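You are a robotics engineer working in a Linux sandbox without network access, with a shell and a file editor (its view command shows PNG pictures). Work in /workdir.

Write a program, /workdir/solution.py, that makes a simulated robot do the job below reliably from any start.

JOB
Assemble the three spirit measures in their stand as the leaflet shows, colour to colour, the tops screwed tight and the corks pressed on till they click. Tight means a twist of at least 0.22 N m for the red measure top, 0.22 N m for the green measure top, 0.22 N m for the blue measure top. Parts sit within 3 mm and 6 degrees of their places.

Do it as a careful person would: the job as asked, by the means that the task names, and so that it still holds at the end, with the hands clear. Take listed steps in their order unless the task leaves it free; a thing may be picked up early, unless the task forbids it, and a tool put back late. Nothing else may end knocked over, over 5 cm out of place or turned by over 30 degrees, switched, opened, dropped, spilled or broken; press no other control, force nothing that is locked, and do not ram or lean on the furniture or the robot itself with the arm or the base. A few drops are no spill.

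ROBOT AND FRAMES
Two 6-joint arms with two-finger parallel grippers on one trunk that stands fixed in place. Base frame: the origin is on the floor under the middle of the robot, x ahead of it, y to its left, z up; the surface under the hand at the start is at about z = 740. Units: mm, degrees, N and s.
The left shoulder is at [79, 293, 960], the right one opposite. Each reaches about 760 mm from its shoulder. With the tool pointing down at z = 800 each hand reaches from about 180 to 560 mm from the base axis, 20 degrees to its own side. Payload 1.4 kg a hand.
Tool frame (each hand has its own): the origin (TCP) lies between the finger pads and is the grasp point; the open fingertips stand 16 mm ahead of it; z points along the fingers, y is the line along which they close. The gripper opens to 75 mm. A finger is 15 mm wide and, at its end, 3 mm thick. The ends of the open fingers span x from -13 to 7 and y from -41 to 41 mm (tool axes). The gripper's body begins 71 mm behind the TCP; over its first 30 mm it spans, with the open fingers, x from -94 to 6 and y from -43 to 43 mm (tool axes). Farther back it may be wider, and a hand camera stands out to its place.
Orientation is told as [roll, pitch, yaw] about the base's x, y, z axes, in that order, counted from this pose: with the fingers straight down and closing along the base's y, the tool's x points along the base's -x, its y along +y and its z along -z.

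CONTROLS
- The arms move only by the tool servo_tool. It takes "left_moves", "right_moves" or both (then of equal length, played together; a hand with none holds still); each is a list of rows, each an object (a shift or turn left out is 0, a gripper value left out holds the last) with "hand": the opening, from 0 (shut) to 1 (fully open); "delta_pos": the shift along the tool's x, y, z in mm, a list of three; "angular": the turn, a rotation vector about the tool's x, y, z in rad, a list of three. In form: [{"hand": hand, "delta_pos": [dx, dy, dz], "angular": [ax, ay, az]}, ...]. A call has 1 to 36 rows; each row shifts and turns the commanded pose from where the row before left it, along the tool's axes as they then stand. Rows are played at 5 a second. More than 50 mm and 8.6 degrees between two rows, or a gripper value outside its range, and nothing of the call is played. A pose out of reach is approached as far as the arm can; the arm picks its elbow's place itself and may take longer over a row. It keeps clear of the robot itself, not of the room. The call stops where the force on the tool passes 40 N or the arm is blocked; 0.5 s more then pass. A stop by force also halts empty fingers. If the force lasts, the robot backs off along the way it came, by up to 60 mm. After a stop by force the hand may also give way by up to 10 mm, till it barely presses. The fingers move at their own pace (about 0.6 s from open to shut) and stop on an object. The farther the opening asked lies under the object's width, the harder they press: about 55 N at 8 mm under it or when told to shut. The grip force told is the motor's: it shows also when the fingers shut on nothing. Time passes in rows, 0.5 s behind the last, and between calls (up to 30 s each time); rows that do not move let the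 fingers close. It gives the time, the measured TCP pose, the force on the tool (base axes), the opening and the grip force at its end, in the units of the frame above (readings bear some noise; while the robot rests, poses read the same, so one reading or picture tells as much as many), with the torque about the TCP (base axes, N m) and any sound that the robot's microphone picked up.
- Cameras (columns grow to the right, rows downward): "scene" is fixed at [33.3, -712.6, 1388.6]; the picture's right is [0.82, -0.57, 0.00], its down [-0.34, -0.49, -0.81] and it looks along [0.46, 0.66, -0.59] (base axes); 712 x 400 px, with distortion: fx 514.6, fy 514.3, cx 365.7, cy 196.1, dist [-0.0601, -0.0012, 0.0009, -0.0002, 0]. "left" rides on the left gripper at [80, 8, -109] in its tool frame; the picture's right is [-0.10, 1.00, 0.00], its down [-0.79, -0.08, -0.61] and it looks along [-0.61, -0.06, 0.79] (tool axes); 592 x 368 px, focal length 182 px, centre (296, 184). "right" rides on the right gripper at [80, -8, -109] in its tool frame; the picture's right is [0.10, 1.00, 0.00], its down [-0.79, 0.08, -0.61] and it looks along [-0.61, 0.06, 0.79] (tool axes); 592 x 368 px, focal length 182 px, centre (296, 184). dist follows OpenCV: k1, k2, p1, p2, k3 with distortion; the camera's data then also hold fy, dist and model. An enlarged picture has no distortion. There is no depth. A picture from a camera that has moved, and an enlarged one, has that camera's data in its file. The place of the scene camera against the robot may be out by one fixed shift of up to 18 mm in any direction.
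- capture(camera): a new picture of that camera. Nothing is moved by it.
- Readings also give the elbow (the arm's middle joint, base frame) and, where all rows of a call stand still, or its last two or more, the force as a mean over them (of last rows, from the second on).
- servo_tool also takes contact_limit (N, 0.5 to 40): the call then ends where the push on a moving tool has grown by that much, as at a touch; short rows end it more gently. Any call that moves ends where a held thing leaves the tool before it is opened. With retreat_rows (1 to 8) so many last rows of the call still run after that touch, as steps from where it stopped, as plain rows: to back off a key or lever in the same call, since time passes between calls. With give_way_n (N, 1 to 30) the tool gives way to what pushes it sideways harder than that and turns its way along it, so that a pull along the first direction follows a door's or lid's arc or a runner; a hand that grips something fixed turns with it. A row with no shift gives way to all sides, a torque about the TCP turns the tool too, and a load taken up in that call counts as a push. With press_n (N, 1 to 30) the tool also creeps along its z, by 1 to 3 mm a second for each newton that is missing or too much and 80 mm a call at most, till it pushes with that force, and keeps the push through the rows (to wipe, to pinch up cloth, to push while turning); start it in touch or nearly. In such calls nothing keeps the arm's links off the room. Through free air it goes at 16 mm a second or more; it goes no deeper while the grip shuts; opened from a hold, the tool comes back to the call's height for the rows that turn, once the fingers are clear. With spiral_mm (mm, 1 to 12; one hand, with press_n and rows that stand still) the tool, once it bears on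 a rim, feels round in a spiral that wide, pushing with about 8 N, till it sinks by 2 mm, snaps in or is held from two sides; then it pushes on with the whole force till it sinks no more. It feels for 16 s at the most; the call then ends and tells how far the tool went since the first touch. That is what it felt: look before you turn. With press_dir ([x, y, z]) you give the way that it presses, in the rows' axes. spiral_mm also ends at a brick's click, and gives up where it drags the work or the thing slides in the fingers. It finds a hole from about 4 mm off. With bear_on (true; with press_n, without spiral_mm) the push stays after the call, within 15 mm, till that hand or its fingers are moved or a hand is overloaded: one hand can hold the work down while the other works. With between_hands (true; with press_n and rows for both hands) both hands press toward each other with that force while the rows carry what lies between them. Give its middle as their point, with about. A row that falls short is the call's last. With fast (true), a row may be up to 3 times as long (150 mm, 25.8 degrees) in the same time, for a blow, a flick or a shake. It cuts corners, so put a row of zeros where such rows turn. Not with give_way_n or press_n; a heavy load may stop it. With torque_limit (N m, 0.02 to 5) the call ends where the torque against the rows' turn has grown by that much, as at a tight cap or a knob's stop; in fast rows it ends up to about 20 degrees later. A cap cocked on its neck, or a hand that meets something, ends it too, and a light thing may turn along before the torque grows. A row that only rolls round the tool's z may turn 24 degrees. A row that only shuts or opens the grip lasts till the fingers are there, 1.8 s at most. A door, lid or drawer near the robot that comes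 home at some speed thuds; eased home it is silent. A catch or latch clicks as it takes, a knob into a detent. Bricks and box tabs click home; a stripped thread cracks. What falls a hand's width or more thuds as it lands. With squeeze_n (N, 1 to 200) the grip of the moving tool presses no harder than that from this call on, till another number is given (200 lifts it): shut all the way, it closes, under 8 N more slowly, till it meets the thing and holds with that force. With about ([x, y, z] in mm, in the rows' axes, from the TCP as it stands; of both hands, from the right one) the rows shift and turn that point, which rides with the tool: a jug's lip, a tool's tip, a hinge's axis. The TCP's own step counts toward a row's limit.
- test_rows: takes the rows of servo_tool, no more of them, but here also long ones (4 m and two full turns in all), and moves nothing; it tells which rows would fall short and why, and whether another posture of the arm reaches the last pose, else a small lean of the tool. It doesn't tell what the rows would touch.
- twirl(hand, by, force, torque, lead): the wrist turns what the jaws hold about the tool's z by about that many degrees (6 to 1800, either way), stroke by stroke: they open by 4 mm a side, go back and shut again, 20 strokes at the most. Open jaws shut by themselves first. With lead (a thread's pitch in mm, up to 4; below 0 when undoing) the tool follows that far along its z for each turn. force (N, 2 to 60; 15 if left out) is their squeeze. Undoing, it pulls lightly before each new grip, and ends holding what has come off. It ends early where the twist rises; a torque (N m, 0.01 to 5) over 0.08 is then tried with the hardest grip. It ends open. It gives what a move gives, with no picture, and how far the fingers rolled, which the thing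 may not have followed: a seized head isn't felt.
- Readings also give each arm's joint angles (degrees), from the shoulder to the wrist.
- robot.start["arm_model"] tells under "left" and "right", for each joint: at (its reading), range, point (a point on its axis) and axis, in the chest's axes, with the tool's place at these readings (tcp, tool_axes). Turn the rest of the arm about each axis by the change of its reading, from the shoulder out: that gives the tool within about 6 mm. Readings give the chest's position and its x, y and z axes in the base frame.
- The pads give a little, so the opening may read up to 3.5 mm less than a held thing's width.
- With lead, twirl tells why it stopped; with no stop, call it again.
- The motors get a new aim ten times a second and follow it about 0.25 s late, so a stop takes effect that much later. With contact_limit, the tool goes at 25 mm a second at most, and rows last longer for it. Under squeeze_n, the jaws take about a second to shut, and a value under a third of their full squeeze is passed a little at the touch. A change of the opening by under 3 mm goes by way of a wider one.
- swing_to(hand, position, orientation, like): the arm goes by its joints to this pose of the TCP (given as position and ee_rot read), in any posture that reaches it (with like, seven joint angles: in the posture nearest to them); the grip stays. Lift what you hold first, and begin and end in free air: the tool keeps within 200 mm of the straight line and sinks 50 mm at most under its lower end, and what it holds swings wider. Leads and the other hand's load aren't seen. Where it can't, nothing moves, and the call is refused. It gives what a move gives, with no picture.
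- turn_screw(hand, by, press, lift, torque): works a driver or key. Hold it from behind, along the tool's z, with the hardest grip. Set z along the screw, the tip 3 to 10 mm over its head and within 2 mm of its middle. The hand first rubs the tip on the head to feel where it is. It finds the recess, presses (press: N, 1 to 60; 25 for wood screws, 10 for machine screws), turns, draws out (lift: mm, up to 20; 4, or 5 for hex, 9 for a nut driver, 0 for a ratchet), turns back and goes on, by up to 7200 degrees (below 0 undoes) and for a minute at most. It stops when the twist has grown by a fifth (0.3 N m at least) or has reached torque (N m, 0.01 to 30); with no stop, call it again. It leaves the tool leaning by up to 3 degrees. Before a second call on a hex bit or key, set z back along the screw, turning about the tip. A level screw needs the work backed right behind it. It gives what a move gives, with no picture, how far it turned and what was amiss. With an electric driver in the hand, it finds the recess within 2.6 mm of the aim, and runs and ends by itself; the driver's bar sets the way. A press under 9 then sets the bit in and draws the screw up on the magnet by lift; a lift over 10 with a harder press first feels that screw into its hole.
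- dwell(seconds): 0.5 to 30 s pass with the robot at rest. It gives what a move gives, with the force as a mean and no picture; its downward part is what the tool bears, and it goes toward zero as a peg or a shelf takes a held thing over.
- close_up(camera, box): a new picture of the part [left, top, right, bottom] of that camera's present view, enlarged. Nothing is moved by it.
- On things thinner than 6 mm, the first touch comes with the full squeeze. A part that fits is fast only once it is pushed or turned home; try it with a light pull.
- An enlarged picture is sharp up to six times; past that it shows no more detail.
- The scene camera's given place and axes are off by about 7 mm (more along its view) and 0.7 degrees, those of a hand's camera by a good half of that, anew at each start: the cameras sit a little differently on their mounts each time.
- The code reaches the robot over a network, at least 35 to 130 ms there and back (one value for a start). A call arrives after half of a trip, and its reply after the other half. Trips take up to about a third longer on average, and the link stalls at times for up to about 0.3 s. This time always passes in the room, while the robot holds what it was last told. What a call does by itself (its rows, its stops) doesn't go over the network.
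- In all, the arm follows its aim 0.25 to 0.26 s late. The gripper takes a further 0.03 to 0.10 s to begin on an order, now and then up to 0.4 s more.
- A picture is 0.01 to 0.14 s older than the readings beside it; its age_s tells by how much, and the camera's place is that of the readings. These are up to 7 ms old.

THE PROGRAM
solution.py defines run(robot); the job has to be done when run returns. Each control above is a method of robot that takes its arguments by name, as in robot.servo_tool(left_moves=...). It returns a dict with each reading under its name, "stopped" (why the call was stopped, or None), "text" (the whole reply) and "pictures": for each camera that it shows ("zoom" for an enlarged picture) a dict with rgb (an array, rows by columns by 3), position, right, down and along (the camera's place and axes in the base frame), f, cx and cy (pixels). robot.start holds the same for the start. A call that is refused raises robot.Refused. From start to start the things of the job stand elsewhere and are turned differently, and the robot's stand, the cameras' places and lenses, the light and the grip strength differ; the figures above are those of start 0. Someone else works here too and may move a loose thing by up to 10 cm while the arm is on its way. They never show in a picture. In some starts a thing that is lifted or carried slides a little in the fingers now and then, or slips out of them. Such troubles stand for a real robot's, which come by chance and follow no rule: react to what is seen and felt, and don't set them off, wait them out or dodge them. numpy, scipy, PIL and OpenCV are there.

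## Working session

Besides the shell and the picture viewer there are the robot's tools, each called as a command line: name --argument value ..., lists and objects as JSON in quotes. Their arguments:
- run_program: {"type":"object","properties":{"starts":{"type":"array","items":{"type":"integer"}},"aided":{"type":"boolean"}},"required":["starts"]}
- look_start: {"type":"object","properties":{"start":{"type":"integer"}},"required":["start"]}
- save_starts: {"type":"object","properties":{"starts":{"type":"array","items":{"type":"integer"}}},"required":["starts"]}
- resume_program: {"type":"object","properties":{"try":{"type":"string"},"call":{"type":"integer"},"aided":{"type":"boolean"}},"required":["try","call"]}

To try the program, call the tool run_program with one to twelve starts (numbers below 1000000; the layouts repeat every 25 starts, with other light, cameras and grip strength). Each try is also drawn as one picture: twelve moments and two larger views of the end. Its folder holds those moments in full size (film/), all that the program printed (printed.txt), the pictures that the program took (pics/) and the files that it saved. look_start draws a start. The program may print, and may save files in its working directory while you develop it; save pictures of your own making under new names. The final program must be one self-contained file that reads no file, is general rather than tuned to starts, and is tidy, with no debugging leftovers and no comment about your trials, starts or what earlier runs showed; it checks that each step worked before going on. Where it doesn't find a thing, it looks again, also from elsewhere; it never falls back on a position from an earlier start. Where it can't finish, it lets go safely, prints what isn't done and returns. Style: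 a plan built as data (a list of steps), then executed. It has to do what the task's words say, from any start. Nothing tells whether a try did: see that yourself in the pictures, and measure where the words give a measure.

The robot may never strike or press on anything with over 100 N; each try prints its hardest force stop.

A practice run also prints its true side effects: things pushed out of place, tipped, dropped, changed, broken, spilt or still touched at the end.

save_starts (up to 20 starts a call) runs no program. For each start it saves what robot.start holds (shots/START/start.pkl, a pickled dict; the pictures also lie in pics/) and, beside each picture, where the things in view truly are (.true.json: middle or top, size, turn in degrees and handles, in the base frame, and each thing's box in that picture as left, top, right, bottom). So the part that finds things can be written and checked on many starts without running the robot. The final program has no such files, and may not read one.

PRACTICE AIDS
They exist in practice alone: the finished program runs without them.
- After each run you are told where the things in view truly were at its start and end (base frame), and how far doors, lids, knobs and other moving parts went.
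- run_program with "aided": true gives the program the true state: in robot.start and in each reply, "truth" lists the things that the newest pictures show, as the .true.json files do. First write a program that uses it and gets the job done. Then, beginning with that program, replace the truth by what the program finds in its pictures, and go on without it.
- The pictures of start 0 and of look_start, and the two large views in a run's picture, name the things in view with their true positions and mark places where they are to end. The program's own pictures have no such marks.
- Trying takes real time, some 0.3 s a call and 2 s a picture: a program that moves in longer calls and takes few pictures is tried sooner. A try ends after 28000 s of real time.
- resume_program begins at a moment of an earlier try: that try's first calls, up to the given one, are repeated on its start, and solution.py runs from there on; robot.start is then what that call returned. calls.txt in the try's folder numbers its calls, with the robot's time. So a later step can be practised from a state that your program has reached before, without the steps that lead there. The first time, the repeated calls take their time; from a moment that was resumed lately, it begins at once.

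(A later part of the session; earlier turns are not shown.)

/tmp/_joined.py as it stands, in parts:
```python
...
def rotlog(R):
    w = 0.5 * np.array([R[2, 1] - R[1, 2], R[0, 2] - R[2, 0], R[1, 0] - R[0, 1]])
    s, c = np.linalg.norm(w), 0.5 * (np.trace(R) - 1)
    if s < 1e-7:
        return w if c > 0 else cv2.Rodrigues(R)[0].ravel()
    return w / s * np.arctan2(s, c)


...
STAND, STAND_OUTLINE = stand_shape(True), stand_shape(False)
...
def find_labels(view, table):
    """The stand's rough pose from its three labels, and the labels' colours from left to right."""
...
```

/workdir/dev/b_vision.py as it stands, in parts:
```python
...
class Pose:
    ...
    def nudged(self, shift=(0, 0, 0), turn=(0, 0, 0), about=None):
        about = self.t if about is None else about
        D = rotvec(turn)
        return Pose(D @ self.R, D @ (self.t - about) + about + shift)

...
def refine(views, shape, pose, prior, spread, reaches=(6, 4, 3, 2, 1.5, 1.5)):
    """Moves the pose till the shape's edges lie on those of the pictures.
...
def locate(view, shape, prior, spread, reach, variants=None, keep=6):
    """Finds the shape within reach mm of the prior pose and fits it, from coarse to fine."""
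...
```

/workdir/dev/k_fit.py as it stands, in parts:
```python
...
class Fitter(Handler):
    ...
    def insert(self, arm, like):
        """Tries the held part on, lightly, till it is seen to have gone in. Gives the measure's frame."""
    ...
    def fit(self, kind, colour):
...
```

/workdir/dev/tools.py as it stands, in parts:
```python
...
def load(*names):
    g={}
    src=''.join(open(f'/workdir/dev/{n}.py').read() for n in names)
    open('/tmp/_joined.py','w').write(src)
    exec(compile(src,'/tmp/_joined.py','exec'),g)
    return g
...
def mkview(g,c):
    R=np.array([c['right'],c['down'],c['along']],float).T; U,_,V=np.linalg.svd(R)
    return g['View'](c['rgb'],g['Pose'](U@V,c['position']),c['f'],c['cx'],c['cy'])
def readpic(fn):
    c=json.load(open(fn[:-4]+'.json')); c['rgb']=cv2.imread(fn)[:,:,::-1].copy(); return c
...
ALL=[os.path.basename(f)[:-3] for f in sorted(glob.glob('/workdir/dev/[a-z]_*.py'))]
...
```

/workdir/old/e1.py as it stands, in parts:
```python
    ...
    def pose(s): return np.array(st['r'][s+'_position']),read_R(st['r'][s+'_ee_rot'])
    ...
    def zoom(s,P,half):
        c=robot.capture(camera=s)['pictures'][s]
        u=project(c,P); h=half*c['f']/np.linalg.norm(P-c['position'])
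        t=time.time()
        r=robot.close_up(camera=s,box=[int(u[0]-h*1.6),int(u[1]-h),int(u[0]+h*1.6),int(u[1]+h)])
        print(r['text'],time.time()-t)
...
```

```bash
cd /workdir; cat dev/k_fit.py dev/l_main.py dev/dbg.py; cat build.sh rb.sh
```

```text
# ---------------------------------------------------------------- putting the measures together
AIM_WITHIN = {'body': 0.7, 'spool': 0.4, 'glass': 0.8, 'top': 0.4, 'cork': 0.5}
RESTS_OVER = {'top': 4.6, 'cork': 2.5}       # above home, before it is screwed or pressed
BIASES = (0.0, 0.9, -0.9, 0.0, 1.7, -1.7)    # where to try along the line of sight, which a picture tells least well
IN_STAND = (4, 4, 3, 0.5, 0.5, 2)
LEAD = 1.5
TIGHT = 0.42                                 # N m beyond the joints' friction; 0.22 is asked for


class Fitter(Handler):
    """Puts the parts in place, screws the tops and presses the corks."""

    def __init__(self, robot):
        super().__init__(robot)
        self.rod_offset = np.zeros(3)        # of the rod's tip from the axis of the glass round it

    def see_pocket(self, arm, colour):
        pocket = self.room.pocket(colour)
        view = self.look(arm, pocket(block(45, 50, -5, 12)))
        view.screens = [screen for screen in view.screens if screen[0] is not STAND]
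        fit = locate(view, STAND, self.room.stand, (4, 4, 3, 0.5, 0.5, 1), 6)
        P('   stand sup %.2f' % fit.support, fit.pose.t - self.room.stand.t, np.degrees(rotlog(fit.pose.R @ self.room.stand.R.T))) #D
        if fit.support < SEEN:
            raise Stuck('the stand is not seen')
        return fit.pose * self.room.stand.inv() * pocket

    def see_base(self, arm, part):
        """The frame of the part's measure, on the floor of its pocket, as told by what the part goes onto."""
        if part.kind == 'body':
            return self.see_pocket(arm, part.colour)
        under = self.room.parts[{'top': 'glass', 'cork': 'top'}.get(part.kind, 'body'), part.colour]
        spans = {'spool': [(15, BOSS + 5), (under.height - 25, np.inf)], 'glass': [(10, BOSS + 5)]}
        fit = self.see(arm, under, under.pose, IN_STAND, 7, spans.get(part.kind, [(0, np.inf)]))
        if fit.support < SEEN:
            raise Stuck(f'the {under} is not seen in its place')
        return fit.pose.nudged(self.rod_offset * (part.kind == 'top')) * Pose(t=-UP * seat(under)[0])

    def see_rod(self, arm, top):
        """The glass has some play round the rod, so the rod's tip is looked for by itself."""
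        self.rod_offset = np.zeros(3)
        expected = self.see_base(arm, top) * Pose(t=UP * seat(top)[1])
        view = self.look(arm, expected(block(6, 6, -9, 1)), self.room.measure(top.colour)[:3])
        fit = locate(view, ROD_TIP, expected, (1.2, 1.2, 0.02, 0.1, 0.1, 0.1), 3)
        P('   rod sup %.2f' % fit.support, fit.count, fit.pose.t - expected.t, 'ray', unit(expected.t - view.pose.t)) #D
        LOG.append(('rod', pack(view), fit.pose.R, fit.pose.t, expected.t)) #D
        if fit.support > SEEN:
            self.rod_offset = fit.pose.t - expected.t

    def see_both(self, arm):
        """The frame of the held part's measure, and the part's own pose."""
        now = self.see_held(arm)
        return self.see_base(arm, arm.held), now

    def line_up(self, arm, like, bias):
        """Brings the held part to just above where a dip of the shoulder takes it in. Gives the measure's frame."""
        part, within = arm.held, AIM_WITHIN[arm.held.kind]
        for attempt in range(7):
            base, now = self.see_both(arm)
            base = base.nudged(bias * unit(now.t - arm.camera().t))
            goal = self.tool_for(arm, base * Pose(t=UP * seat(part)[1]), like)
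            place, slant = goal * arm.grasp, arm.slant(now.t)
            shift, turn = place.t - now.t, np.degrees(np.linalg.norm(rotlog(place.R @ now.R.T)))
            miss = np.linalg.norm(shift[:2] - slant * shift[2])
            P('  align', shift[:2] - slant * shift[2], 'gap %.1f' % -shift[2], np.degrees(rotlog(place.R @ now.R.T))) #D
            if miss < within * (1 + 0.15 * attempt) and -6.5 < shift[2] < -0.5 and turn < 2.2 + 0.1 * attempt:
                return base
            hover = 3.5 * np.r_[slant, 1]
            if np.linalg.norm(shift + hover) > 5 or turn > 3:
                self.shift(arm, goal.nudged(hover + UP), 40)
            slack = (0.5 * within, 1.6, 1.0, 1.0 if part.kind == 'body' else 5.0)
            arm.settle(goal.nudged(hover), place.t + hover, slack, 12, slant)
        raise Stuck(f'the {part} could not be lined up')

    def height(self, arm):
        base, now = self.see_both(arm)
        P('  at', base.inv()(now.t) - UP * seat(arm.held)[0], 'tilt %.1f' % angle_between(base.axis, now.axis), 'F', arm.reply[arm.side + '_contact_force']) #D
        return base.inv()(now.t)[2]

    def insert(self, arm, like):
        """Tries the held part on, lightly, till it is seen to have gone in. Gives the measure's frame."""
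        part, entry, tried = arm.held, seat(arm.held)[1], []
        untried, bias = list(BIASES[1:]), BIASES[0]
        while True:
            base = self.line_up(arm, like, bias)
            point = (arm.tool() * arm.grasp).t
            arm.dip(base.inv()(point)[2] - entry + 6, point)
            over = self.height(arm) - entry
            if -1.5 < over < -0.6:
                arm.dip(7, point)
                over = self.height(arm) - entry
            P('  DIP', part.kind, 'bias %.1f over %.1f' % (bias, over), 'IN' if over < -1.5 else 'MISS') #D
            if over < -1.5:
                return base
            arm.dip(-5, point)
            tried.append(bias)
            bias = np.clip(over / unit(point - arm.camera().t)[2], -2.5, 2.5)      # as the height of the touch tells it
            if part.kind == 'body' or min(abs(bias - old) for old in tried) < 0.6:
                if not untried:
                    raise Stuck(f'the {part} does not go in')
                bias = untried.pop(0)

    def lower(self, arm, base, like):
        part = arm.held
        rest = seat(part)[0] + RESTS_OVER.get(part.kind, 0)
        for deeper in (0.5, 2, 4, 7):
            if deeper > 0.5 or base.inv()((arm.tool() * arm.grasp).t)[2] > rest + 1.5:
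                self.shift(arm, self.tool_for(arm, base * Pose(t=UP * (rest - deeper)), like), 30, free=False)
            if self.height(arm) < rest + 1.3:
                return
        raise Stuck(f'the {part} does not go all the way down')

    def press(self, arm):
        """Pushes the held cork down, a little harder each time, till it clicks."""
        q = arm.links.copy()
        for push in (3, 5, 7, 10, 13, 16):
            if 'snap' not in arm.heard:
                arm.play([q + arm.friction.lag(q, 0) + arm.strain(q, arm.grasp.t, push)] * 4)
                P('  press', push, rd(arm)) #D
        arm.relax()
        if 'snap' not in arm.heard and self.height(arm) > seat(arm.held)[0] + 0.7:
            raise Stuck(f'the {arm.held} does not click')

    def sits(self, arm, part, over=0.0):
        """Whether a part is seen in its place, at most so far above it; notes its pose."""
        fit = self.see(arm, part, part.pose, (3, 3, 3, 2, 2, 3), 6, [(0, BOSS + 5 if part.kind == 'body' else np.inf)])
        if fit.support < SEEN:
            return False
        inside = self.see_base(arm, part).inv() * fit.pose
        off, tilt = inside.t - UP * seat(part)[0], angle_between(inside.axis, UP)
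        P('  SITS', part, off, 'tilt %.1f' % tilt) #D
        part.pose = self.room.pocket(part.colour) * inside
        return np.linalg.norm(off[:2]) < 3 and -2 < off[2] < over + 1.6 and tilt < 3.5

    def fit(self, kind, colour):
        part = self.room.parts[kind, colour]
        if part.place == 'stand':
            if self.sits_from_afar(part, RESTS_OVER['top'] * (kind == 'top')):
                return
            part.place = 'table'
        arm = self.fetch(part)
        P('FIT', part, arm.reply['clock']) #D
        like = self.planner.fitting_pose(arm)
        self.go(arm, like.nudged(UP * (seat(part)[2] - seat(part)[0])))
        arm.heard.clear()
        if kind == 'top':
            self.see_rod(arm, part)
        if kind == 'glass':
            self.shift(arm, self.tool_for(arm, self.see_both(arm)[0] * Pose(t=UP * (BOSS + HOVER)), like), 50)
        self.lower(arm, self.insert(arm, like), like)
        if kind == 'cork':
            self.press(arm)
        self.let_go(arm, 'stand')
        sits = self.sits(arm, part, RESTS_OVER['top'] * (kind == 'top'))
        self.withdraw(arm, part)
        if not sits:
            raise Stuck(f'the {part} does not sit in its place')

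    def sits_from_afar(self, part, over=0.0):
        arm, eyes = self.nearer(part.pose.t), []
        for _ in range(2):
            self.watch(arm, part.pose(part.block()), (170, 210), eyes, (14, 27, 40))
            eyes.append(arm.camera().t)
            if self.sits(arm, part, over):
                return True
        return False

    def see_top(self, arm, top):
        """Notes where the top stands; gives the gap between it and its glass."""
        fit = self.see(arm, top, top.pose, (4, 4, 3, 1, 1, 3), 7)
        if fit.support < SEEN or angle_between(fit.pose.axis, UP) > 5:
            raise Stuck(f'the {top} is not seen upright in its place')
        top.pose = Pose(t=fit.pose.t)
        return self.see_base(arm, top).inv()(fit.pose.t)[2] - seat(top)[0]

    def arc(self, arm, start, axis, degrees, sink=0.0):
        """The joint path that turns the tool clockwise about an upright axis."""
        shares = eased(int(abs(degrees) / 7.5) + 1)
        return [arm.joints(start.nudged(-UP * sink * share, -UP * np.radians(degrees * share), axis)) for share in shares]

    def tighten(self, arm, top, degrees, idle):
        """Turns on in small steps and feels for the twist. Gives the twist beyond the idle readings."""
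        start, angle, twist = arm.tool(), 0.0, 0.0
        while angle < degrees and twist < TIGHT:
            angle += 9.0 if twist < 0.1 else 3.0
            arm.follow(self.arc(arm, start, top.pose.t, angle, 1.0)[-1:], 2, False)
            twist = arm.twist() - (np.median(idle) if idle else 0.15)
            idle += [arm.twist()] if twist < 0.08 else []
            P('    turn %.0f twist %.2f' % (angle, twist), rd(arm)) #D
            if arm.reply['stopped']:
                break
        return twist

    def screw(self, colour):
        """Screws a top down stroke by stroke: with a light grip while it runs free, with a firm one at the end."""
        top = self.room.parts['top', colour]
        arm, hold, first, last = self.planner.screwing(top)
        P('SCREW', colour, arm.side, 'lean %.0f' % np.degrees(np.arccos(-hold.pose.axis[2])), first, last, arm.reply['clock']) #D
        stroke, run, idle, twists = first - last, 0.0, [], []

        def grip_at(heading):
            return Pose(t=top.pose.t) * turned(heading) * hold.pose

        self.go(arm, grip_at(first).nudged(UP * 40), hold.width + 16)
        self.see_top(arm, top)
        self.shift(arm, grip_at(first), 60)
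        while max(twists, default=0) < TIGHT and sum(twist > 0.3 for twist in twists) < 3:
            gap = self.see_top(arm, top)
            P('  STROKE run %.0f gap %.2f' % (run, gap), grip_at(first).t - arm.tool().t) #D
            if run > 2600:
                raise Stuck(f'the {top} does not get tight')
            if np.linalg.norm(grip_at(first)(PAD) - arm.tool()(PAD)) > 1.2:
                arm.settle(grip_at(first), grip_at(first)(PAD), (0.6, 0.8, 1.0, 3.0), 4)
            near = gap < 1.4 or run > 780
            arm.grip(0, squeeze_n=50 if near else 6)
            arm.wait(3)
            if not arm.grips(hold.width):
                raise Stuck(f'the fingers missed the {top}')
            if near:
                twists.append(self.tighten(arm, top, stroke, idle))
            else:
                arm.follow(self.arc(arm, arm.tool(), top.pose.t, stroke, 1.3), free=False)
                idle.append(arm.twist())
                P('    end', rd(arm)) #D
            run += stroke
            arm.relax()
            arm.grip(hold.width + 16)
            if arm.adrift:
                arm.swing(arm.q)
            done = np.degrees(rotlog(grip_at(first).R @ arm.tool().R.T)[2])
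            arm.follow(self.arc(arm, grip_at(first - done), top.pose.t, -done))
        gap = self.see_top(arm, top)
        P('  TIGHT', twists, 'gap %.2f' % gap) #D
        self.withdraw(arm, top)
        if gap > 1.2:
            raise Stuck(f'the {top} has jammed before it was down')

    def recover(self):
        """After a step has gone wrong: opens an empty hand and lifts the hand clear."""
        arm = self.active
        if arm is None:
            return
        if arm.held and arm.gap < 2.5:
            arm.held.pose, arm.held.place, arm.held = arm.tool() * arm.grasp, 'unknown', None
        arm.relax()
        if not arm.held:
            arm.grip(min(arm.gap + 14, OPEN))
        up = raised(arm, arm.tool(), min(arm.tool().t[2] + 90, 920))
        if up:
            arm.move(up, 50)

    def clear(self):
        """Sets down what is still held, and takes the hands away."""
        if self.active and self.active.held:
            self.set_down(self.active)
        if self.active:
            self.go(self.active, parking(self.active.side))


# ---------------------------------------------------------------- the job
def plan():
    """The steps in the leaflet's order: (what it is, the measure that it belongs to, method, arguments)."""
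    steps = [('finding the stand and the parts', None, 'survey', ()), ('making room', None, 'make_room', ())]
    for kind, colour in itertools.product(KINDS, COLOURS):
        steps.append((f'fitting the {colour} measure\'s {kind}', colour, 'fit', (kind, colour)))
        if kind == 'top':
            steps.append((f'screwing the {colour} top tight', colour, 'screw', (colour,)))
    return steps + [('taking the hands away', None, 'clear', ())]


def attempt(job, method, arguments, tries=6):
    """Runs a step till it has worked. Gives None, or what went wrong last."""
    for _ in range(tries):
        try:
            checkpoint(job, '%s %s' % (method, arguments)) #D
            return getattr(job, method)(*arguments)
        except (Stuck, job.robot.Refused) as error:
            trouble = error
            P('TROUBLE', error, job.active and job.active.reply['clock']) #D
            job.recover()
    return trouble


def run(robot):
    robot = Counted(robot) #D
    job, given_up = Fitter(robot), set()
    steps = plan()
    if 'STATE' in globals(): restore(job, STATE); steps = steps[['%s %s' % s[2:] for s in steps].index(STATE['label']):][:globals().get('STEPS', 99)] #D
    for title, colour, method, arguments in steps:
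        trouble = 'an earlier step failed' if colour in given_up else attempt(job, method, arguments)
        if trouble:
            print(f'Not done: {title} ({trouble}).')
            given_up |= {colour} if colour else set(COLOURS) if method == 'survey' else set()
        dump() #D
    if not given_up:
        print('The three measures are assembled.')
    P('END', job.active.reply['clock'], robot.n) #D

import pickle,time,base64,zlib
np.set_printoptions(precision=2,suppress=True,linewidth=190)
OUT=open('out.txt','w'); LOG=[]
def P(*a): print(*a,file=OUT,flush=True)
def pack(v): return dict(jpg=cv2.imencode('.jpg',v.rgb,[1,96,cv2.IMWRITE_JPEG_SAMPLING_FACTOR,cv2.IMWRITE_JPEG_SAMPLING_FACTOR_444])[1],R=v.pose.R,t=v.pose.t,f=v.f,c=v.centre+0.5)
def dump(): pickle.dump(LOG,open('log.pkl','wb'))
class Counted:
    def __init__(s,robot,n=0): s.robot,s.n,s.start,s.Refused=robot,n,robot.start,robot.Refused
    def __getattr__(s,name):
        f=getattr(s.robot,name)
        def call(**k):
            s.n+=1
            return f(**k)
        return call
def _p(p): return None if p is None else (p.R.tolist(),p.t.tolist())
def _u(p): return None if p is None else Pose(*p)
def checkpoint(job,label):
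    n=job.arms['left'].robot.n
    st=dict(n=n,label=label,surveyed=job.room.surveyed,active=job.active and job.active.side,stand=_p(job.room.stand),labels=job.room.labels,leaflet=_p(job.room.leaflet),
        parts={k:(_p(p.pose),p.place) for k,p in job.room.parts.items()},
        arms={s:dict(offset=a.offset.tolist(),mount=_p(a.mount),band=a.friction.band.tolist(),doubt=a.friction.doubt.tolist(),links=a.links.tolist(),adrift=a.adrift,hand=a.hand,width=a.width,held=a.held and (a.held.kind,a.held.colour),grasp=_p(a.grasp),aim=a.aim.tolist()) for s,a in job.arms.items()})
    P('CHECKPOINT',n,label,'trims',sum(getattr(a,'trims',0) for a in job.arms.values())); open('state_%d.txt'%n,'w').write(repr(st))
def restore(job,st):
    r=job.room; r.stand,r.labels,r.leaflet,r.surveyed=_u(st['stand']),st['labels'],_u(st['leaflet']),True
    for k,(p,pl) in st['parts'].items(): r.parts[k].pose,r.parts[k].place=_u(p),pl
    for s,d in st['arms'].items():
        a=job.arms[s]; a.offset,a.mount,a.hand,a.grasp,a.aim=np.array(d['offset']),_u(d['mount']),d['hand'],_u(d['grasp']),np.array(d['aim'])
        if 'band' in d: a.friction.band,a.friction.doubt,a.links,a.adrift=np.array(d['band']),np.array(d['doubt']),np.array(d['links']),d['adrift']
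        a.width=d.get('width',0); a.held=d['held'] and r.parts[d['held']]
    job.active=st['active'] and job.arms[st['active']]; job.arms['left'].robot.n=st['n']
def truth(job,*names):
    r=job.arms['left'].robot.capture(camera='scene'); out=[t for n in names for t in r.get('truth',[]) if t['name']==n]
    P('    TRUTH',*['%s %s yaw %s tilt %s;'%(t['name'][-4:],t['centre'],t['yaw'],t['tilt']) for t in out]); return out
def rd(arm):
    r=arm.reply; s=arm.side
    return 'lag %s F %s T %s gap %.1f gf %.1f %s %s'%(np.degrees(arm.aim-arm.q),r[s+'_contact_force'],r[s+'_wrist_torque'],arm.gap,r[s+'_grasp_force'],r['stopped'] or '',{k:v for k,v in r.items() if 'sound' in k or 'heard' in k} or '')
#!/bin/bash
cd /workdir; cat dev/[a-z]_*.py dev/dbg.py "$@" > solution.py; python3 -c "import ast;ast.parse(open('/workdir/solution.py').read())"
#!/bin/bash
# rb.sh run call [steps] : build with a saved state
cd /workdir; echo "STATE=$(cat runs/$1/state_$2.txt)" > /tmp/state.py; echo "STEPS=${3:-99}" >> /tmp/state.py; ./build.sh /tmp/state.py
```

```bash
cd /workdir; cat bench.py bias.py st.py; ls runs; ls runs/017_start9 runs/017_start9/pics | head -60; cat runs/017_start9/out.txt | head -60
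```

```text
import sys
from bias import *
rng=np.random.default_rng(0); kinds=sys.argv[2].split(','); n=int(sys.argv[3])
for kind in kinds:
    E=[(r,i,e) for r,i,e in entries(sys.argv[1]) if e[1]==kind and e[14]>0.42]; E=E[::max(len(E)//n,1)]
    bad=[]; sups=collections.defaultdict(list); t0=time.time(); N=0
    for r,i,e in E:
        v=view_of(e); sh=part_shape(kind,None if kind=='spool' else e[2]); p=Pose(e[5],e[6])
        ref=refine([v],sh,p,p,(3,3,3,2,2,3),(2,1.5,1.5)); sups[e[3]].append(ref.support)
        for k in range(2):
            d=unit(rng.normal(size=3))*rng.uniform(2,5.5); pr=ref.pose.nudged(d,np.radians(rng.normal(size=3))*[1.5,1.5,1],ref.pose(UP*15))
            f=locate(v,sh,pr,(3,3,3,2,2,3),6); err=np.linalg.norm(f.pose(UP*20)-ref.pose(UP*20)); N+=1
            if err>1.0: bad.append(f'{r[-1]}:{i}{e[3][0]} {err:.1f} {f.support:.2f}/{ref.support:.2f}')
    print(kind,len(bad),'of',N,'%.2fs'%((time.time()-t0)/N),{k:np.percentile(v,[0,50]).round(2).tolist() for k,v in sups.items()},bad[:10],flush=True)
import sys; sys.path.insert(0,'dev')
from tools import *
import collections
g=load(*[a for a in ALL if a<'i']); globals().update({k:v for k,v in g.items() if k[0]!='_'})
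def entries(pat):
    for f in sorted(glob.glob(f'runs/{pat}*/log.pkl')):
        for i,e in enumerate(pickle.load(open(f,'rb'))):
            if e[0]=='see': yield f.split('/')[1],i,e
def view_of(e):
    v=unpack(g,e[4]); v.screens=[(hand_shape(e[9])[1],Pose(e[10],e[11]))]; return v
if __name__=='__main__':
    D=collections.defaultdict(list)
    for run,i,e in entries(sys.argv[1]):
        if e[3]!='table' or e[14]<0.45: continue
        v=view_of(e); sh=part_shape(e[1],None if e[1]=='spool' else e[2]) if e[1]!='spool' else part_shape('spool',None); p=upright(Pose(e[5],e[6]))
        f=refine([v],sh,p,p,(10,10,10,10,10,5),(2,1.5,1.5,1.5))
        d=unit((f.pose.t-v.pose.t)*[1,1,0])
        D[e[1],e[2] if e[1] in('body','glass') else ''].append([np.degrees(f.pose.axis@d),np.degrees(f.pose.axis@np.cross(UP,d)),f.pose.t[2]-740,f.support])
    for k in sorted(D): print(k,len(D[k]),'tilt away/side, z, sup',np.median(D[k],0),'sd',np.std(D[k],0))
import re,glob,sys,collections,numpy as np
np.set_printoptions(precision=2,suppress=True,linewidth=170)
num=lambda s:[float(x) for x in re.findall(r'-?\d+\.?\d*(?:e-?\d+)?',s)]
KS=('body','spool','glass','top','cork'); D=collections.defaultdict(list)
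for f in sorted(sum([glob.glob(f'runs/{a}*/out.txt') for a in sys.argv[1:]],[])):
    ph=k=''; row=[]; na=0
    for l in open(f):
        if l.startswith(('PICK','FIT')): ph=l[:3]; k=[k for k in KS if k in l][0]; na=0; col=re.search('red|green|blue',l)[0]
        if l.startswith('SCREW'): ph='SCR'; k='top'
        if l.startswith('SET'): ph='SET'
        if 'gripped' in l: ph='HLD'; D['grip off',k].append(np.linalg.norm(num(l)[2:5]))
        m=re.match(r'\s+see (.*) sup (\S+) (\d+)',l)
        if m and ph: D['sup',ph,k,[q for q in KS if q in m[1]][0]].append(float(m[2]))
        if l.startswith('   rod'): D['sup rod'].append(num(l)[0])
        if l.startswith('   stand'): D['sup stand'].append(num(l)[0])
        if l.startswith('  align'): na+=1
        if l.startswith('  at'): at=num(l)
        if l.startswith('  DIP'):
            D['aligns',k].append(na); na=0; D['in',k].append('IN' in l)
            if 'MISS' in l: row.append(f'miss:{col[0]}{k}({num(l)[0]},{num(l)[1]})')
        if l.startswith('  SITS'): v=num(l); D['sits z',k].append(v[2]); D['sits r',k].append(np.hypot(*v[:2])); D['sits tilt',k].append(v[3])
        if l.startswith('  STROKE'): run=num(l)[0]
        if l.startswith('  TIGHT'): row.append('T%d:%.2f/%.1f'%(run,max(num(l.replace('float64','').split('gap')[0])),num(l)[-1]))
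        if l.startswith('TROUBLE'): row.append('<'+l[8:60].strip()+'>')
        if l.startswith('END'): row.append(l.strip())
    print(f.split('/')[1],' '.join(row))
if len(D):
  for k in sorted(D,key=str): print(' '.join(k) if isinstance(k,tuple) else k,len(D[k]),'%.2f'%np.mean(D[k]) if k[0]=='in' else np.percentile(D[k],[0,5,50,95,100]))
002_start0
003_start0
004_start0
005_start0
005_start1
006_start13
006_start15
006_start3
007_start18
007_start3
008_start0
008_start1
008_start10
008_start11
008_start2
008_start3
008_start4
008_start5
008_start6
008_start7
008_start8
008_start9
009_start0
009_start2
009_start9
010_start2
011_start2
012_start2
013_start2
014_start2
015_start2
016_start2
017_start0
017_start1
017_start2
017_start9
runs/017_start9:
calls.txt
film
film.png
log.pkl
out.txt
pics
printed.txt
solution.py
state_0.txt
state_128.txt
state_171.txt
state_214.txt
state_257.txt
state_42.txt
state_85.txt

runs/017_start9/pics:
000_left.json
000_left.png
000_right.json
000_right.png
000_scene.json
000_scene.png
005_zoom.json
005_zoom.png
007_zoom.json
007_zoom.png
008_zoom.json
008_zoom.png
011_zoom.json
011_zoom.png
014_zoom.json
014_zoom.png
017_zoom.json
017_zoom.png
019_zoom.json
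019_zoom.png
022_zoom.json
022_zoom.png
026_zoom.json
026_zoom.png
027_zoom.json
027_zoom.png
030_zoom.json
030_zoom.png
033_zoom.json
033_zoom.png
035_zoom.json
035_zoom.png
038_zoom.json
038_zoom.png
040_zoom.json
040_zoom.png
044_zoom.json
044_zoom.png
046_zoom.json
046_zoom.png
049_zoom.json
049_zoom.png
CHECKPOINT 0 survey () trims 0
fingers 0.7378867685588146 [-9.42  5.04  0.56]
fingers 0.7671239629882873 [4.7  1.04 2.3 ]
TROUBLE the stand was not seen clearly 92.1
CHECKPOINT 42 survey () trims 0
fingers 0.7505425684192577 [-0.03  0.09 -0.03]
fingers 0.7691637294636143 [4.63 1.15 2.43]
TROUBLE the stand was not seen clearly 189.7
CHECKPOINT 85 survey () trims 0
fingers 0.7429414425198625 [ 0.13  0.03 -0.04]
fingers 0.7838409920009629 [4.65 0.99 2.4 ]
TROUBLE the stand was not seen clearly 286.8
CHECKPOINT 128 survey () trims 0
fingers 0.7531706348626905 [ 0.06  0.05 -0.02]
fingers 0.7781473746330699 [4.63 1.17 2.39]
TROUBLE the stand was not seen clearly 384.5
CHECKPOINT 171 survey () trims 0
fingers 0.7496175725890728 [ 0.07  0.03 -0.04]
fingers 0.7762348260758729 [4.63 1.15 2.4 ]
TROUBLE the stand was not seen clearly 482.4
CHECKPOINT 214 survey () trims 0
fingers 0.7533258571544584 [ 0.08  0.02 -0.05]
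fingers 0.7693564641950629 [4.62 1.14 2.42]
TROUBLE the stand was not seen clearly 579.8
CHECKPOINT 257 make_room () trims 0
  scan red body [461.17 227.58 735.67] sup 0.80 284 red -70
```

```bash
cd /workdir; cat dev/tools.py sv.py; head -45 runs/017_start9/calls.txt | cut -c1-150; python3 - <<'E'
import sys; sys.path.insert(0,'dev')
import cv2,numpy as np,glob
fs=sorted(glob.glob('runs/017_start9/pics/0[0-4]*zoom.png'))[:18]
ims=[cv2.resize(cv2.imread(f),(296,184)) for f in fs]
for im,f in zip(ims,fs): cv2.putText(im,f[-12:-9],(5,15),0,0.5,(0,255,255),1)
while len(ims)%5: ims.append(ims[0]*0)
cv2.imwrite('pics/m.png',np.vstack([np.hstack(ims[i:i+5]) for i in range(0,len(ims),5)]))
E
```

```text
import sys,pickle,json,glob,os,time
import numpy as np, cv2
np.set_printoptions(precision=2,suppress=True,linewidth=170)
def load(*names):
    g={}
    src=''.join(open(f'/workdir/dev/{n}.py').read() for n in names)
    open('/tmp/_joined.py','w').write(src)
    exec(compile(src,'/tmp/_joined.py','exec'),g)
    return g
def draw(view,items,scale=1.0,flip=True,text=''):
    im=np.ascontiguousarray(view.rgb[:,:,::-1]); im=np.clip(im*(1.0 if im.mean()>110 else 110/im.mean()),0,255).astype('u1')
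    im=cv2.resize(im,None,fx=scale,fy=scale,interpolation=cv2.INTER_CUBIC if scale>1 else cv2.INTER_AREA)
    for shape,pose in items:
        P,u,n,w=view.edges(shape,pose,4/scale)
        if not len(u): continue
        g,wt=view.nearest_edges(u,n,2,1.0,shape.colour,shape.ways[w]!=0)
        for p,gg,ww in zip(u,g,wt):
            c=(0,255,0) if abs(gg)<0.9 and ww>0.3 else (0,0,255)
            x,y=np.rint((p+0.5)*scale-0.5).astype(int); im[max(y,0):y+1,max(x,0):x+1]=c
            if scale<=1.5: im[y:y+2,x:x+1]=c
            else: im[y:y+2,x:x+2]=c
    if flip: im=np.ascontiguousarray(im[::-1,::-1])
    cv2.putText(im,text,(3,12),0,0.42,(0,255,255),1)
    return im
def mont(ims,cols,fn='/workdir/pics/m.png'):
    H=max(i.shape[0] for i in ims); W=max(i.shape[1] for i in ims)
    ims=[cv2.copyMakeBorder(i,0,H-i.shape[0],0,W-i.shape[1],0) for i in ims]
    while len(ims)%cols: ims.append(ims[0]*0)
    cv2.imwrite(fn,np.vstack([np.hstack(ims[i:i+cols]) for i in range(0,len(ims),cols)]))
def mkview(g,c):
    R=np.array([c['right'],c['down'],c['along']],float).T; U,_,V=np.linalg.svd(R)
    return g['View'](c['rgb'],g['Pose'](U@V,c['position']),c['f'],c['cx'],c['cy'])
def readpic(fn):
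    c=json.load(open(fn[:-4]+'.json')); c['rgb']=cv2.imread(fn)[:,:,::-1].copy(); return c
def fitdims(g,make,D,free,obs,rounds=5,verbose=True):
    """obs: list of [view,pose,extra]; make(D,extra)->Shape. Refines the free dimensions and the poses."""
    for it in range(rounds):
        reach=[3,2.5,2,1.5,1.5,1.5,1.5,1.5][it]
        H=np.zeros((len(free),)*2); b=np.zeros(len(free)); sup=[]
        for o in obs:
            v,pose,ex=o; sh=make(D,ex)
            F=g['refine']([v],sh,pose,pose,[20]*3+[10]*3,reaches=(reach,reach)); o[1]=pose=F.pose; sup.append(F.support)
            P,u,n,w=v.edges(sh,pose)
            if len(u)<10: continue
            gap,wt=v.nearest_edges(u,n,reach,1.0,sh.colour,sh.ways[w]!=0); wt=wt/(1+(gap/(0.5*reach))**2)**2
            eye=pose.inv()(v.pose.t); A,_,wh=sh.all_edges(eye,spacing=5/v.scale(pose.t)); cnt=np.bincount(wh).tolist()
            from scipy.spatial import cKDTree
            idx=cKDTree(A).query(P)[1]
            W=pose(P); p=(W-v.pose.t)@v.pose.R
            sl=np.c_[n,-(n*p[:,:2]).sum(1)/p[:,2]]*v.f/p[:,2:]@v.pose.R.T
            Jp=np.c_[sl,np.cross(W-pose.t,sl)]
            Jd=[]
            for k in free:
                E=dict(D);E[k]+=0.01
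                Jd.append((((make(E,ex).all_edges(eye,cnt)[0]-A)[idx]@pose.R.T)*sl).sum(1)/0.01)
            Jd=np.array(Jd).T
            Hpp=Jp.T@(Jp*wt[:,None])+np.diag([1e-3]*3+[1]*3); Hpd=Jp.T@(Jd*wt[:,None]); S=np.linalg.solve(Hpp,Hpd)
            H+=Jd.T@(Jd*wt[:,None])-Hpd.T@S; b+=Jd.T@(wt*gap)-S.T@(Jp.T@(wt*gap))
        H+=np.eye(len(free))*2; st=np.linalg.solve(H,b)
        for k,s in zip(free,st): D[k]+=float(s)
    if verbose: print('support',np.round(np.mean(sup),3),{k:f'{D[k]:.2f}~{s:.2f}' for k,s in zip(free,np.sqrt(np.diag(np.linalg.inv(H))))})
    return D
ALL=[os.path.basename(f)[:-3] for f in sorted(glob.glob('/workdir/dev/[a-z]_*.py'))]
def unpack(g,d): return g['View'](d['rgb'] if 'rgb' in d else cv2.imdecode(d['jpg'],1),g['Pose'](d['R'],d['t']),d['f'],*d['c'])
import sys; sys.path.insert(0,'dev')
from tools import *
g=load(*ALL); Pose=g['Pose']
L=pickle.load(open(f'runs/{sys.argv[1]}/log.pkl','rb'))
S=[e for e in L if e[0]=='see']
if len(sys.argv)==2:
    print(' '.join(f'{i}:{e[2][0]}{e[1]}/{e[3][0]}' for i,e in enumerate(S))); sys.exit()
cols,sc=int(sys.argv[2]),float(sys.argv[3]); ims=[]
for i in eval('np.r_['+sys.argv[4]+']'):
    e=S[i]; v=unpack(g,e[4]); sh=g['part_shape'](e[1],None if e[1]=='spool' else e[2])
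    v.screens=[(g['hand_shape'](e[9])[1],Pose(e[10],e[11]))]
    ims.append(draw(v,[(sh,Pose(e[5],e[6]))],sc,text=f'{i} {e[1]} {e[2]} {e[3]}'))
mont(ims,cols)
1 1.1 s swing_to
2 2.1 s swing_to
3 6.5 s servo_tool
4 6.6 s close_up
5 9.2 s servo_tool
6 9.3 s close_up
7 9.5 s close_up
8 14.4 s servo_tool
9 14.5 s close_up
10 22.4 s servo_tool
11 22.5 s close_up
12 27.5 s servo_tool
13 27.6 s close_up
14 31.1 s servo_tool
15 31.1 s close_up
16 35.8 s servo_tool
17 35.9 s close_up
18 42.2 s servo_tool
19 46.8 s servo_tool
20 46.9 s close_up
21 47.1 s close_up
22 52.0 s servo_tool
23 52.0 s close_up
24 59.6 s servo_tool
25 59.7 s close_up
26 64.3 s servo_tool
27 64.4 s close_up
28 67.9 s servo_tool
29 68.0 s close_up
30 72.9 s servo_tool
31 73.0 s close_up
32 78.2 s servo_tool
33 78.3 s close_up
34 82.2 s servo_tool
35 82.3 s close_up
36 86.5 s servo_tool
37 86.6 s close_up
38 92.1 s servo_tool
39 92.2 s close_up
40 93.5 s servo_tool
41 94.5 s servo_tool
42 96.1 s servo_tool
43 96.9 s swing_to
44 98.7 s swing_to
45 100.3 s servo_tool
```

View /workdir/pics/m.png

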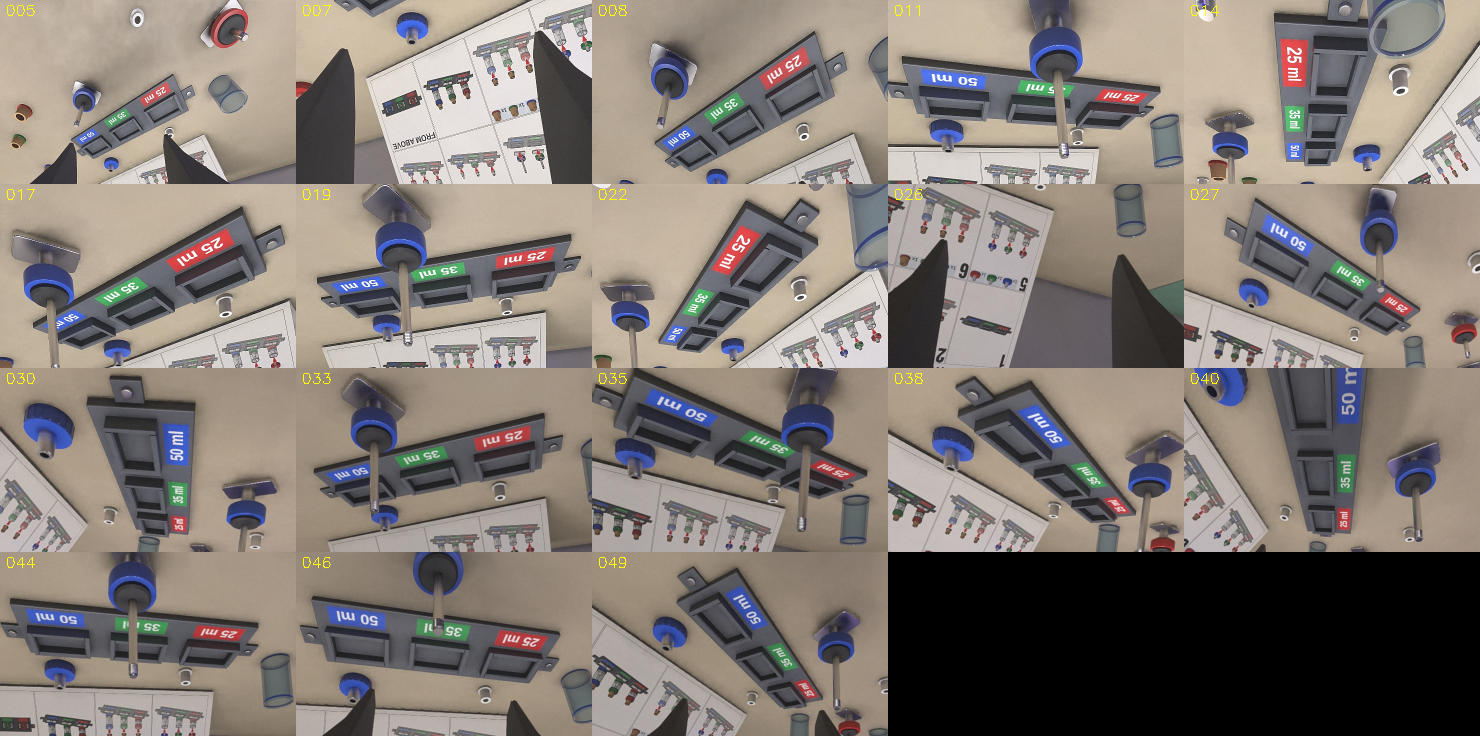

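```bash
cd /workdir; cat > c9.py <<'E'
import sys; sys.path.insert(0,'dev')
from tools import *
g=load(*[a for a in ALL if a<'i']); globals().update({k:v for k,v in g.items() if k[0]!='_'})
fs=sorted(glob.glob('runs/017_start9/pics/0[0-5]*zoom.png'))[:20]
for f in fs:
    v=mkview(g,readpic(f)); r=find_labels(v,740)
    if not r: print(f[-12:-9],'no labels'); continue
    e=r[0]
    turned = [e.nudged(turn=v.pose.axis * np.radians(k)) for k in (0, -2, 2)]
    rough=locate(v,STAND_OUTLINE,e,[22]*3+[4]*3,22,turned); fit=refine([v],STAND,rough.pose,e,[30]*3+[6]*3)
    print(f[-12:-9],e.t,np.degrees(rotlog(e.R)),'fit %.2f'%fit.support,fit.pose.t,np.degrees(rotlog(fit.pose.R)))
E
python3 c9.py; grep -h "^cal" runs/0{08,09,17}*/out.txt
```

```text
005 [548.16   6.57 747.1 ] [ 0.    0.   -2.21] fit 0.73 [548.38   7.76 750.25] [ 0.8  -2.38 -1.82]
007 no labels
008 [551.6    9.   746.94] [ 0.   0.  -1.7] fit 0.80 [551.84  10.21 750.22] [ 0.88 -2.86 -1.21]
011 [544.3  -20.16 751.57] [ 0.    0.   -0.77] fit 0.74 [545.31 -12.69 753.45] [-0.59 -2.29 -1.69]
014 [557.44  -6.22 703.16] [ 0.    0.   -1.79] fit 0.77 [550.07  26.93 725.52] [ 2.9  -2.59 -1.62]
017 [556.67   6.31 743.51] [ 0.    0.   -1.15] fit 0.79 [550.99  11.97 749.72] [ 0.98 -2.62  0.22]
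019 [541.22   0.02 752.78] [0.   0.   0.22] fit 0.75 [544.62  -0.3  753.41] [-0.23 -2.3  -0.19]
022 [567.8    3.91 721.29] [ 0.   0.  -2.2] fit 0.48 [559.19  20.98 734.33] [ 2.05  0.36 -0.59]
026 no labels
027 [546.95  -2.67 715.46] [0.  0.  4.5] fit 0.73 [539.6   -7.5  720.36] [-3.23  3.98  2.51]
030 [538.46   5.65 750.95] [0.   0.   1.54] fit 0.70 [540.39  19.57 741.91] [0.96 3.63 1.66]
033 [537.06 -13.63 748.8 ] [0.   0.   8.74] fit 0.35 [558.09 -22.17 737.48] [-3.87 -5.45  4.41]
035 [573.65  12.12 691.77] [0.   0.   7.75] fit 0.35 [563.99  14.69 692.18] [-3.92  1.01  2.28]
038 [549.72  22.29 715.76] [0.   0.   2.75] fit 0.79 [540.24  12.98 719.23] [-0.94  3.95  1.93]
040 [546.92  20.62 720.78] [0.   0.   2.75] fit 0.71 [544.42   6.83 735.14] [-1.8   3.84  2.66]
044 no labels
046 [547.43  -7.97 729.49] [0.   0.   4.72] fit 0.70 [545.03 -10.2  727.68] [-3.37  4.45  2.47]
049 [541.47  14.46 718.04] [0.   0.   3.07] fit 0.74 [535.31   7.7  721.39] [-1.27  4.39  2.43]
052 [535.75 -10.82 750.63] [0.   0.   5.57] fit 0.45 [544.7  -17.54 733.39] [-4.39  0.64  2.65]
cal [  -7.97 -132.42   -0.34    1.29] [ 1.21  0.14  0.9   3.53  0.61  0.77  0.79 -3.06 -3.5  -0.28 -0.07  0.08] [ 1.41 -0.54  1.03  0.74  0.98 -1.94  8.65  1.23 -5.24  0.37 -0.21 -0.04] 86.4
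cal [-14.76   7.42   1.5   -0.34] [-0.81 -0.16  0.65  2.86 -1.14 -0.42 -0.18  5.12  5.26 -0.64 -0.36  0.1 ] [-0.66 -0.55  1.32  3.05 -0.99 -1.12  1.55 -2.05 -1.37  0.69 -0.24 -0.14] 78.5
cal [10.19 37.63 -0.44  3.26] [ 4.36 -0.3   1.23  1.43  2.46 -0.6  -8.35 -0.13  6.04 -0.23 -0.56 -0.22] [ 2.69  0.18 -0.75 -4.6   0.63  2.01  4.53  1.26 -0.07 -0.23  0.24  0.12] 80.9
cal [  -7.86 -132.59    0.96    1.1 ] [ 1.27  0.1   0.67  3.88  0.66  0.9   0.99 -2.78 -3.3  -0.16 -0.18  0.13] [ 1.43 -0.52  0.7   1.03  0.96 -1.66  9.02  1.5  -5.18  0.51 -0.31 -0.14] 79.9
cal [  6.5  -85.84  -0.68   0.64] [ 1.07 -0.52  1.11 -0.94  1.19 -0.87 -0.03 -3.04  6.35 -0.21  0.08 -0.01] [ 0.69 -0.37  0.58 -2.18  0.01 -2.66  2.34  2.62  1.36  0.34  0.3  -0.11] 70.3
cal [-14.99   7.64   1.55  -0.29] [-0.79 -0.21  0.73  2.85 -1.08 -0.4  -0.13  4.96  5.26 -0.72 -0.37  0.12] [-0.57 -0.59  1.38  2.99 -0.98 -1.09  1.62 -2.08 -1.35  0.67 -0.27 -0.14] 72.2
```

```bash
cd /workdir; cat plantest.py; python3 - <<'E'
import pickle,numpy as np
L=pickle.load(open('layouts.pkl','rb'))
print(type(L), list(L.keys())[:30] if isinstance(L,dict) else len(L))
x=L[6]; print(type(x)); print(str(x)[:1500])
E
```

```text
import sys; sys.path.insert(0,'dev')
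from tools import *
import re
g=load(*[a for a in ALL if a<'i']); globals().update({k:v for k,v in g.items() if k[0]!='_'}); g['P']=lambda *a:None
class R: pass
def layout(s):
    r=R(); r.start=pickle.load(open(f'shots/{s}/start.pkl','rb'))
    arms={k:Arm(r,k) for k in SIGN}; room=Room(); room.surveyed=True
    names={}
    for f in glob.glob(f'shots/{s}/pics/*.true.json'):
        for t in json.load(open(f))['things']: names[t['name'],tuple(t['centre'])]=t
    sp=iter(COLOURS); XY=[]
    for (n,c),t in names.items():
        kind=[k for k in KINDS if k in n]
        if not kind: continue
        kind=kind[0]; col=next(sp) if kind=='spool' else {'short':'red','medium':'green','tall':'blue'}.get(n.split()[0],n.split()[0])
        p=room.parts[kind,col]; p.pose=Pose(rot(2,np.radians(t['yaw'])),[c[0],c[1],740]); p.place='table'; XY.append(c[:2])
    XY=np.array(XY)
    try: x=[float(v) for v in open(f'runs/008_start{s}/out.txt').read().split('\n')[-3].split(']')[0][1:].split()]; st=Pose(rot(2,np.radians(x[3])),[550+x[0],x[1],740])
    except Exception:
        ys=np.arange(-140,81,5); cl=[np.min(np.linalg.norm(np.maximum(np.abs(XY-[542,y])-[44,162],0),axis=1)) for y in ys]; st=Pose(t=[550,ys[int(np.argmax(cl))],740])
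    room.stand=st
    best=None
    for x in (700,720,740):
        for dy in (0,-30,30,-60,60):
            lf=Pose(t=[x,st.t[1]+dy,743]); q=lf.inv()(np.c_[XY,np.full(15,743)]); cl=np.min(np.maximum(-q[:,0],np.abs(q[:,1])-210))
            if best is None or min(cl,45)>best[0]+1: best=min(cl,45),lf
    room.leaflet=best[1]
    return arms,room
if __name__=='__main__':
  for s in eval('np.r_['+sys.argv[1]+']'):
    arms,room=layout(s); pl=Planner(arms,room); out=[]; t0=time.time()
    order=[room.parts[k,c] for k in KINDS for c in COLOURS]
    def do(m):
        lean=np.degrees(np.arccos(-m.hold.pose.axis[2])); out.append(f"{'*' if m.target else ''}{m.part.colour[0]}{m.part.kind[0]}{m.arm.side[0].upper()}{lean:.0f}:{m.merit:.0f}")
        if m.target: m.part.pose=m.target
        else: m.part.pose=room.pocket(m.part.colour)*Pose(t=UP*seat(m.part)[0]); m.part.place='stand'
    for i,p in enumerate(order):
        later=pl.taking_merit(p,finished=True,without=order[:i])
        if later<3 and pl.taking_merit(p,without=order[:i])>later+1:
            m=pl.staged(p)
            if m.merit>0: do(m); out[-1]='!'+out[-1]
            else: out.append('!FAIL'+str(p))
    for p in order:
        for _ in range(5):
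            try: m=pl.next_move(p)
            except Stuck as e: out.append('<<'+str(e)+'>>'); p.pose=room.pocket(p.colour)*Pose(t=UP*seat(p)[0]); p.place='stand'; break
            do(m)
            if p.place=='stand': break
        if p.kind=='top':
            a,h,h0,h1=pl.screwing(p); out.append(f'[{a.side[0]}{np.degrees(np.arccos(-h.pose.axis[2])):.0f} {h0-h1:.0f}]')
    print(s,'y%.0f'%room.stand.t[1],' '.join(out),'%.0fs'%(time.time()-t0),flush=True)
<class 'list'> 300
<class 'tuple'>
(0, 'blue measure body', 592.0, 253.0, 797.0)
```

```bash
cd /workdir; python3 - <<'E'
import pickle,numpy as np
L=pickle.load(open('layouts.pkl','rb'))
rows=[]
for s,n,x,y,z in L:
    d=min(np.hypot(x-60,y-300),np.hypot(x-60,y+300)); rows.append((round(d),s,n,x,y))
for r in sorted(rows)[::-1][:16]: print(r)
print(sorted(rows)[:5])
xy=np.array([(r[3],r[4]) for r in rows]); print(xy.min(0),xy.max(0))
for s in (6,12): print([(n,x,y) for q,n,x,y,z in L if q==s])
E
```

```text
(743, 6, 'blue measure top', 787.0, -454.0)
(715, 1, 'tall sight glass', 773.0, 243.0)
(702, 7, 'green measure body', 761.0, 261.0)
(698, 5, 'blue measure top', 753.0, -220.0)
(697, 12, 'green collared cork', 748.0, -410.0)
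(681, 11, 'blue collared cork', 707.0, -512.0)
(681, 4, 'red collared cork', 737.0, -369.0)
(675, 11, 'medium sight glass', 680.0, -34.0)
(673, 16, 'blue measure top', 664.0, 4.0)
(672, 4, 'valve spool', 669.0, -15.0)
(661, 15, 'green collared cork', 704.0, -448.0)
(656, 11, 'green measure top', 688.0, -112.0)
(655, 13, 'blue measure top', 692.0, -471.0)
(654, 6, 'red measure body', 703.0, 183.0)
(653, 14, 'blue measure top', 645.0, -9.0)
(652, 19, 'red measure body', 706.0, 215.0)
[(180, 19, 'green collared cork', 240.0, -306.0), (185, 16, 'red measure top', 244.0, -281.0), (186, 14, 'valve spool', 245.0, 285.0), (190, 9, 'green measure top', 250.0, -312.0), (220, 15, 'red measure body', 276.0, 259.0)]
[ 240. -603.] [787. 564.]
[('red measure body', 703.0, 183.0), ('valve spool', 311.0, -116.0), ('short sight glass', 558.0, 249.0), ('green measure body', 481.0, 400.0), ('valve spool', 340.0, -8.0), ('medium sight glass', 434.0, 42.0), ('blue measure body', 303.0, 132.0), ('valve spool', 410.0, 265.0), ('tall sight glass', 409.0, 168.0), ('red measure top', 456.0, -466.0), ('red collared cork', 358.0, -420.0), ('green measure top', 431.0, -167.0), ('green collared cork', 548.0, -285.0), ('blue measure top', 787.0, -454.0), ('blue collared cork', 349.0, -62.0)]
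[('red measure body', 536.0, 465.0), ('valve spool', 493.0, 231.0), ('short sight glass', 659.0, 162.0), ('green measure body', 446.0, 369.0), ('valve spool', 541.0, -204.0), ('medium sight glass', 281.0, 174.0), ('blue measure body', 548.0, 307.0), ('valve spool', 619.0, -179.0), ('tall sight glass', 374.0, 291.0), ('red measure top', 507.0, -325.0), ('red collared cork', 428.0, -118.0), ('green measure top', 383.0, 23.0), ('green collared cork', 748.0, -410.0), ('blue measure top', 668.0, -313.0), ('blue collared cork', 346.0, -339.0)]
```

look_start --start 6

```text
clock: 0.0
left_position: [268.6, 459.7, 977.4]
left_ee_rot: [0.4, 0.4, 0.8]
left_contact_force: [0.4, 0.4, 0.4]
left_wrist_torque: [-0.01, 0.01, 0.02]
left_finger_gap: 74.9
left_grasp_force: 0.1
left_joint angles: [-32.1, 6.1, 0.0, 98.9, 75.2, 90.6, -31.3]
left_elbow: [101.0, 324.9, 1223.2]
right_position: [352.2, -175.9, 957.5]
right_ee_rot: [0.6, 0.2, 0.7]
right_contact_force: [0.1, -0.4, -0.3]
right_wrist_torque: [-0.01, -0.03, 0.0]
right_finger_gap: 74.9
right_grasp_force: 0.1
right_joint angles: [20.0, 19.1, 0.0, 87.4, 73.5, 89.4, 19.4]
right_elbow: [160.2, -264.0, 1210.0]
chest position: [-0.1, -0.0, 959.8]
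chest axes: [[1.0, 0.0, 0.0], [0.0, 1.0, 0.0], [0.0, 0.0, 1.0]]
pictures: runs/018_start6/pics/000_scene.png, runs/018_start6/pics/000_right.png, runs/018_start6/pics/000_left.png
```

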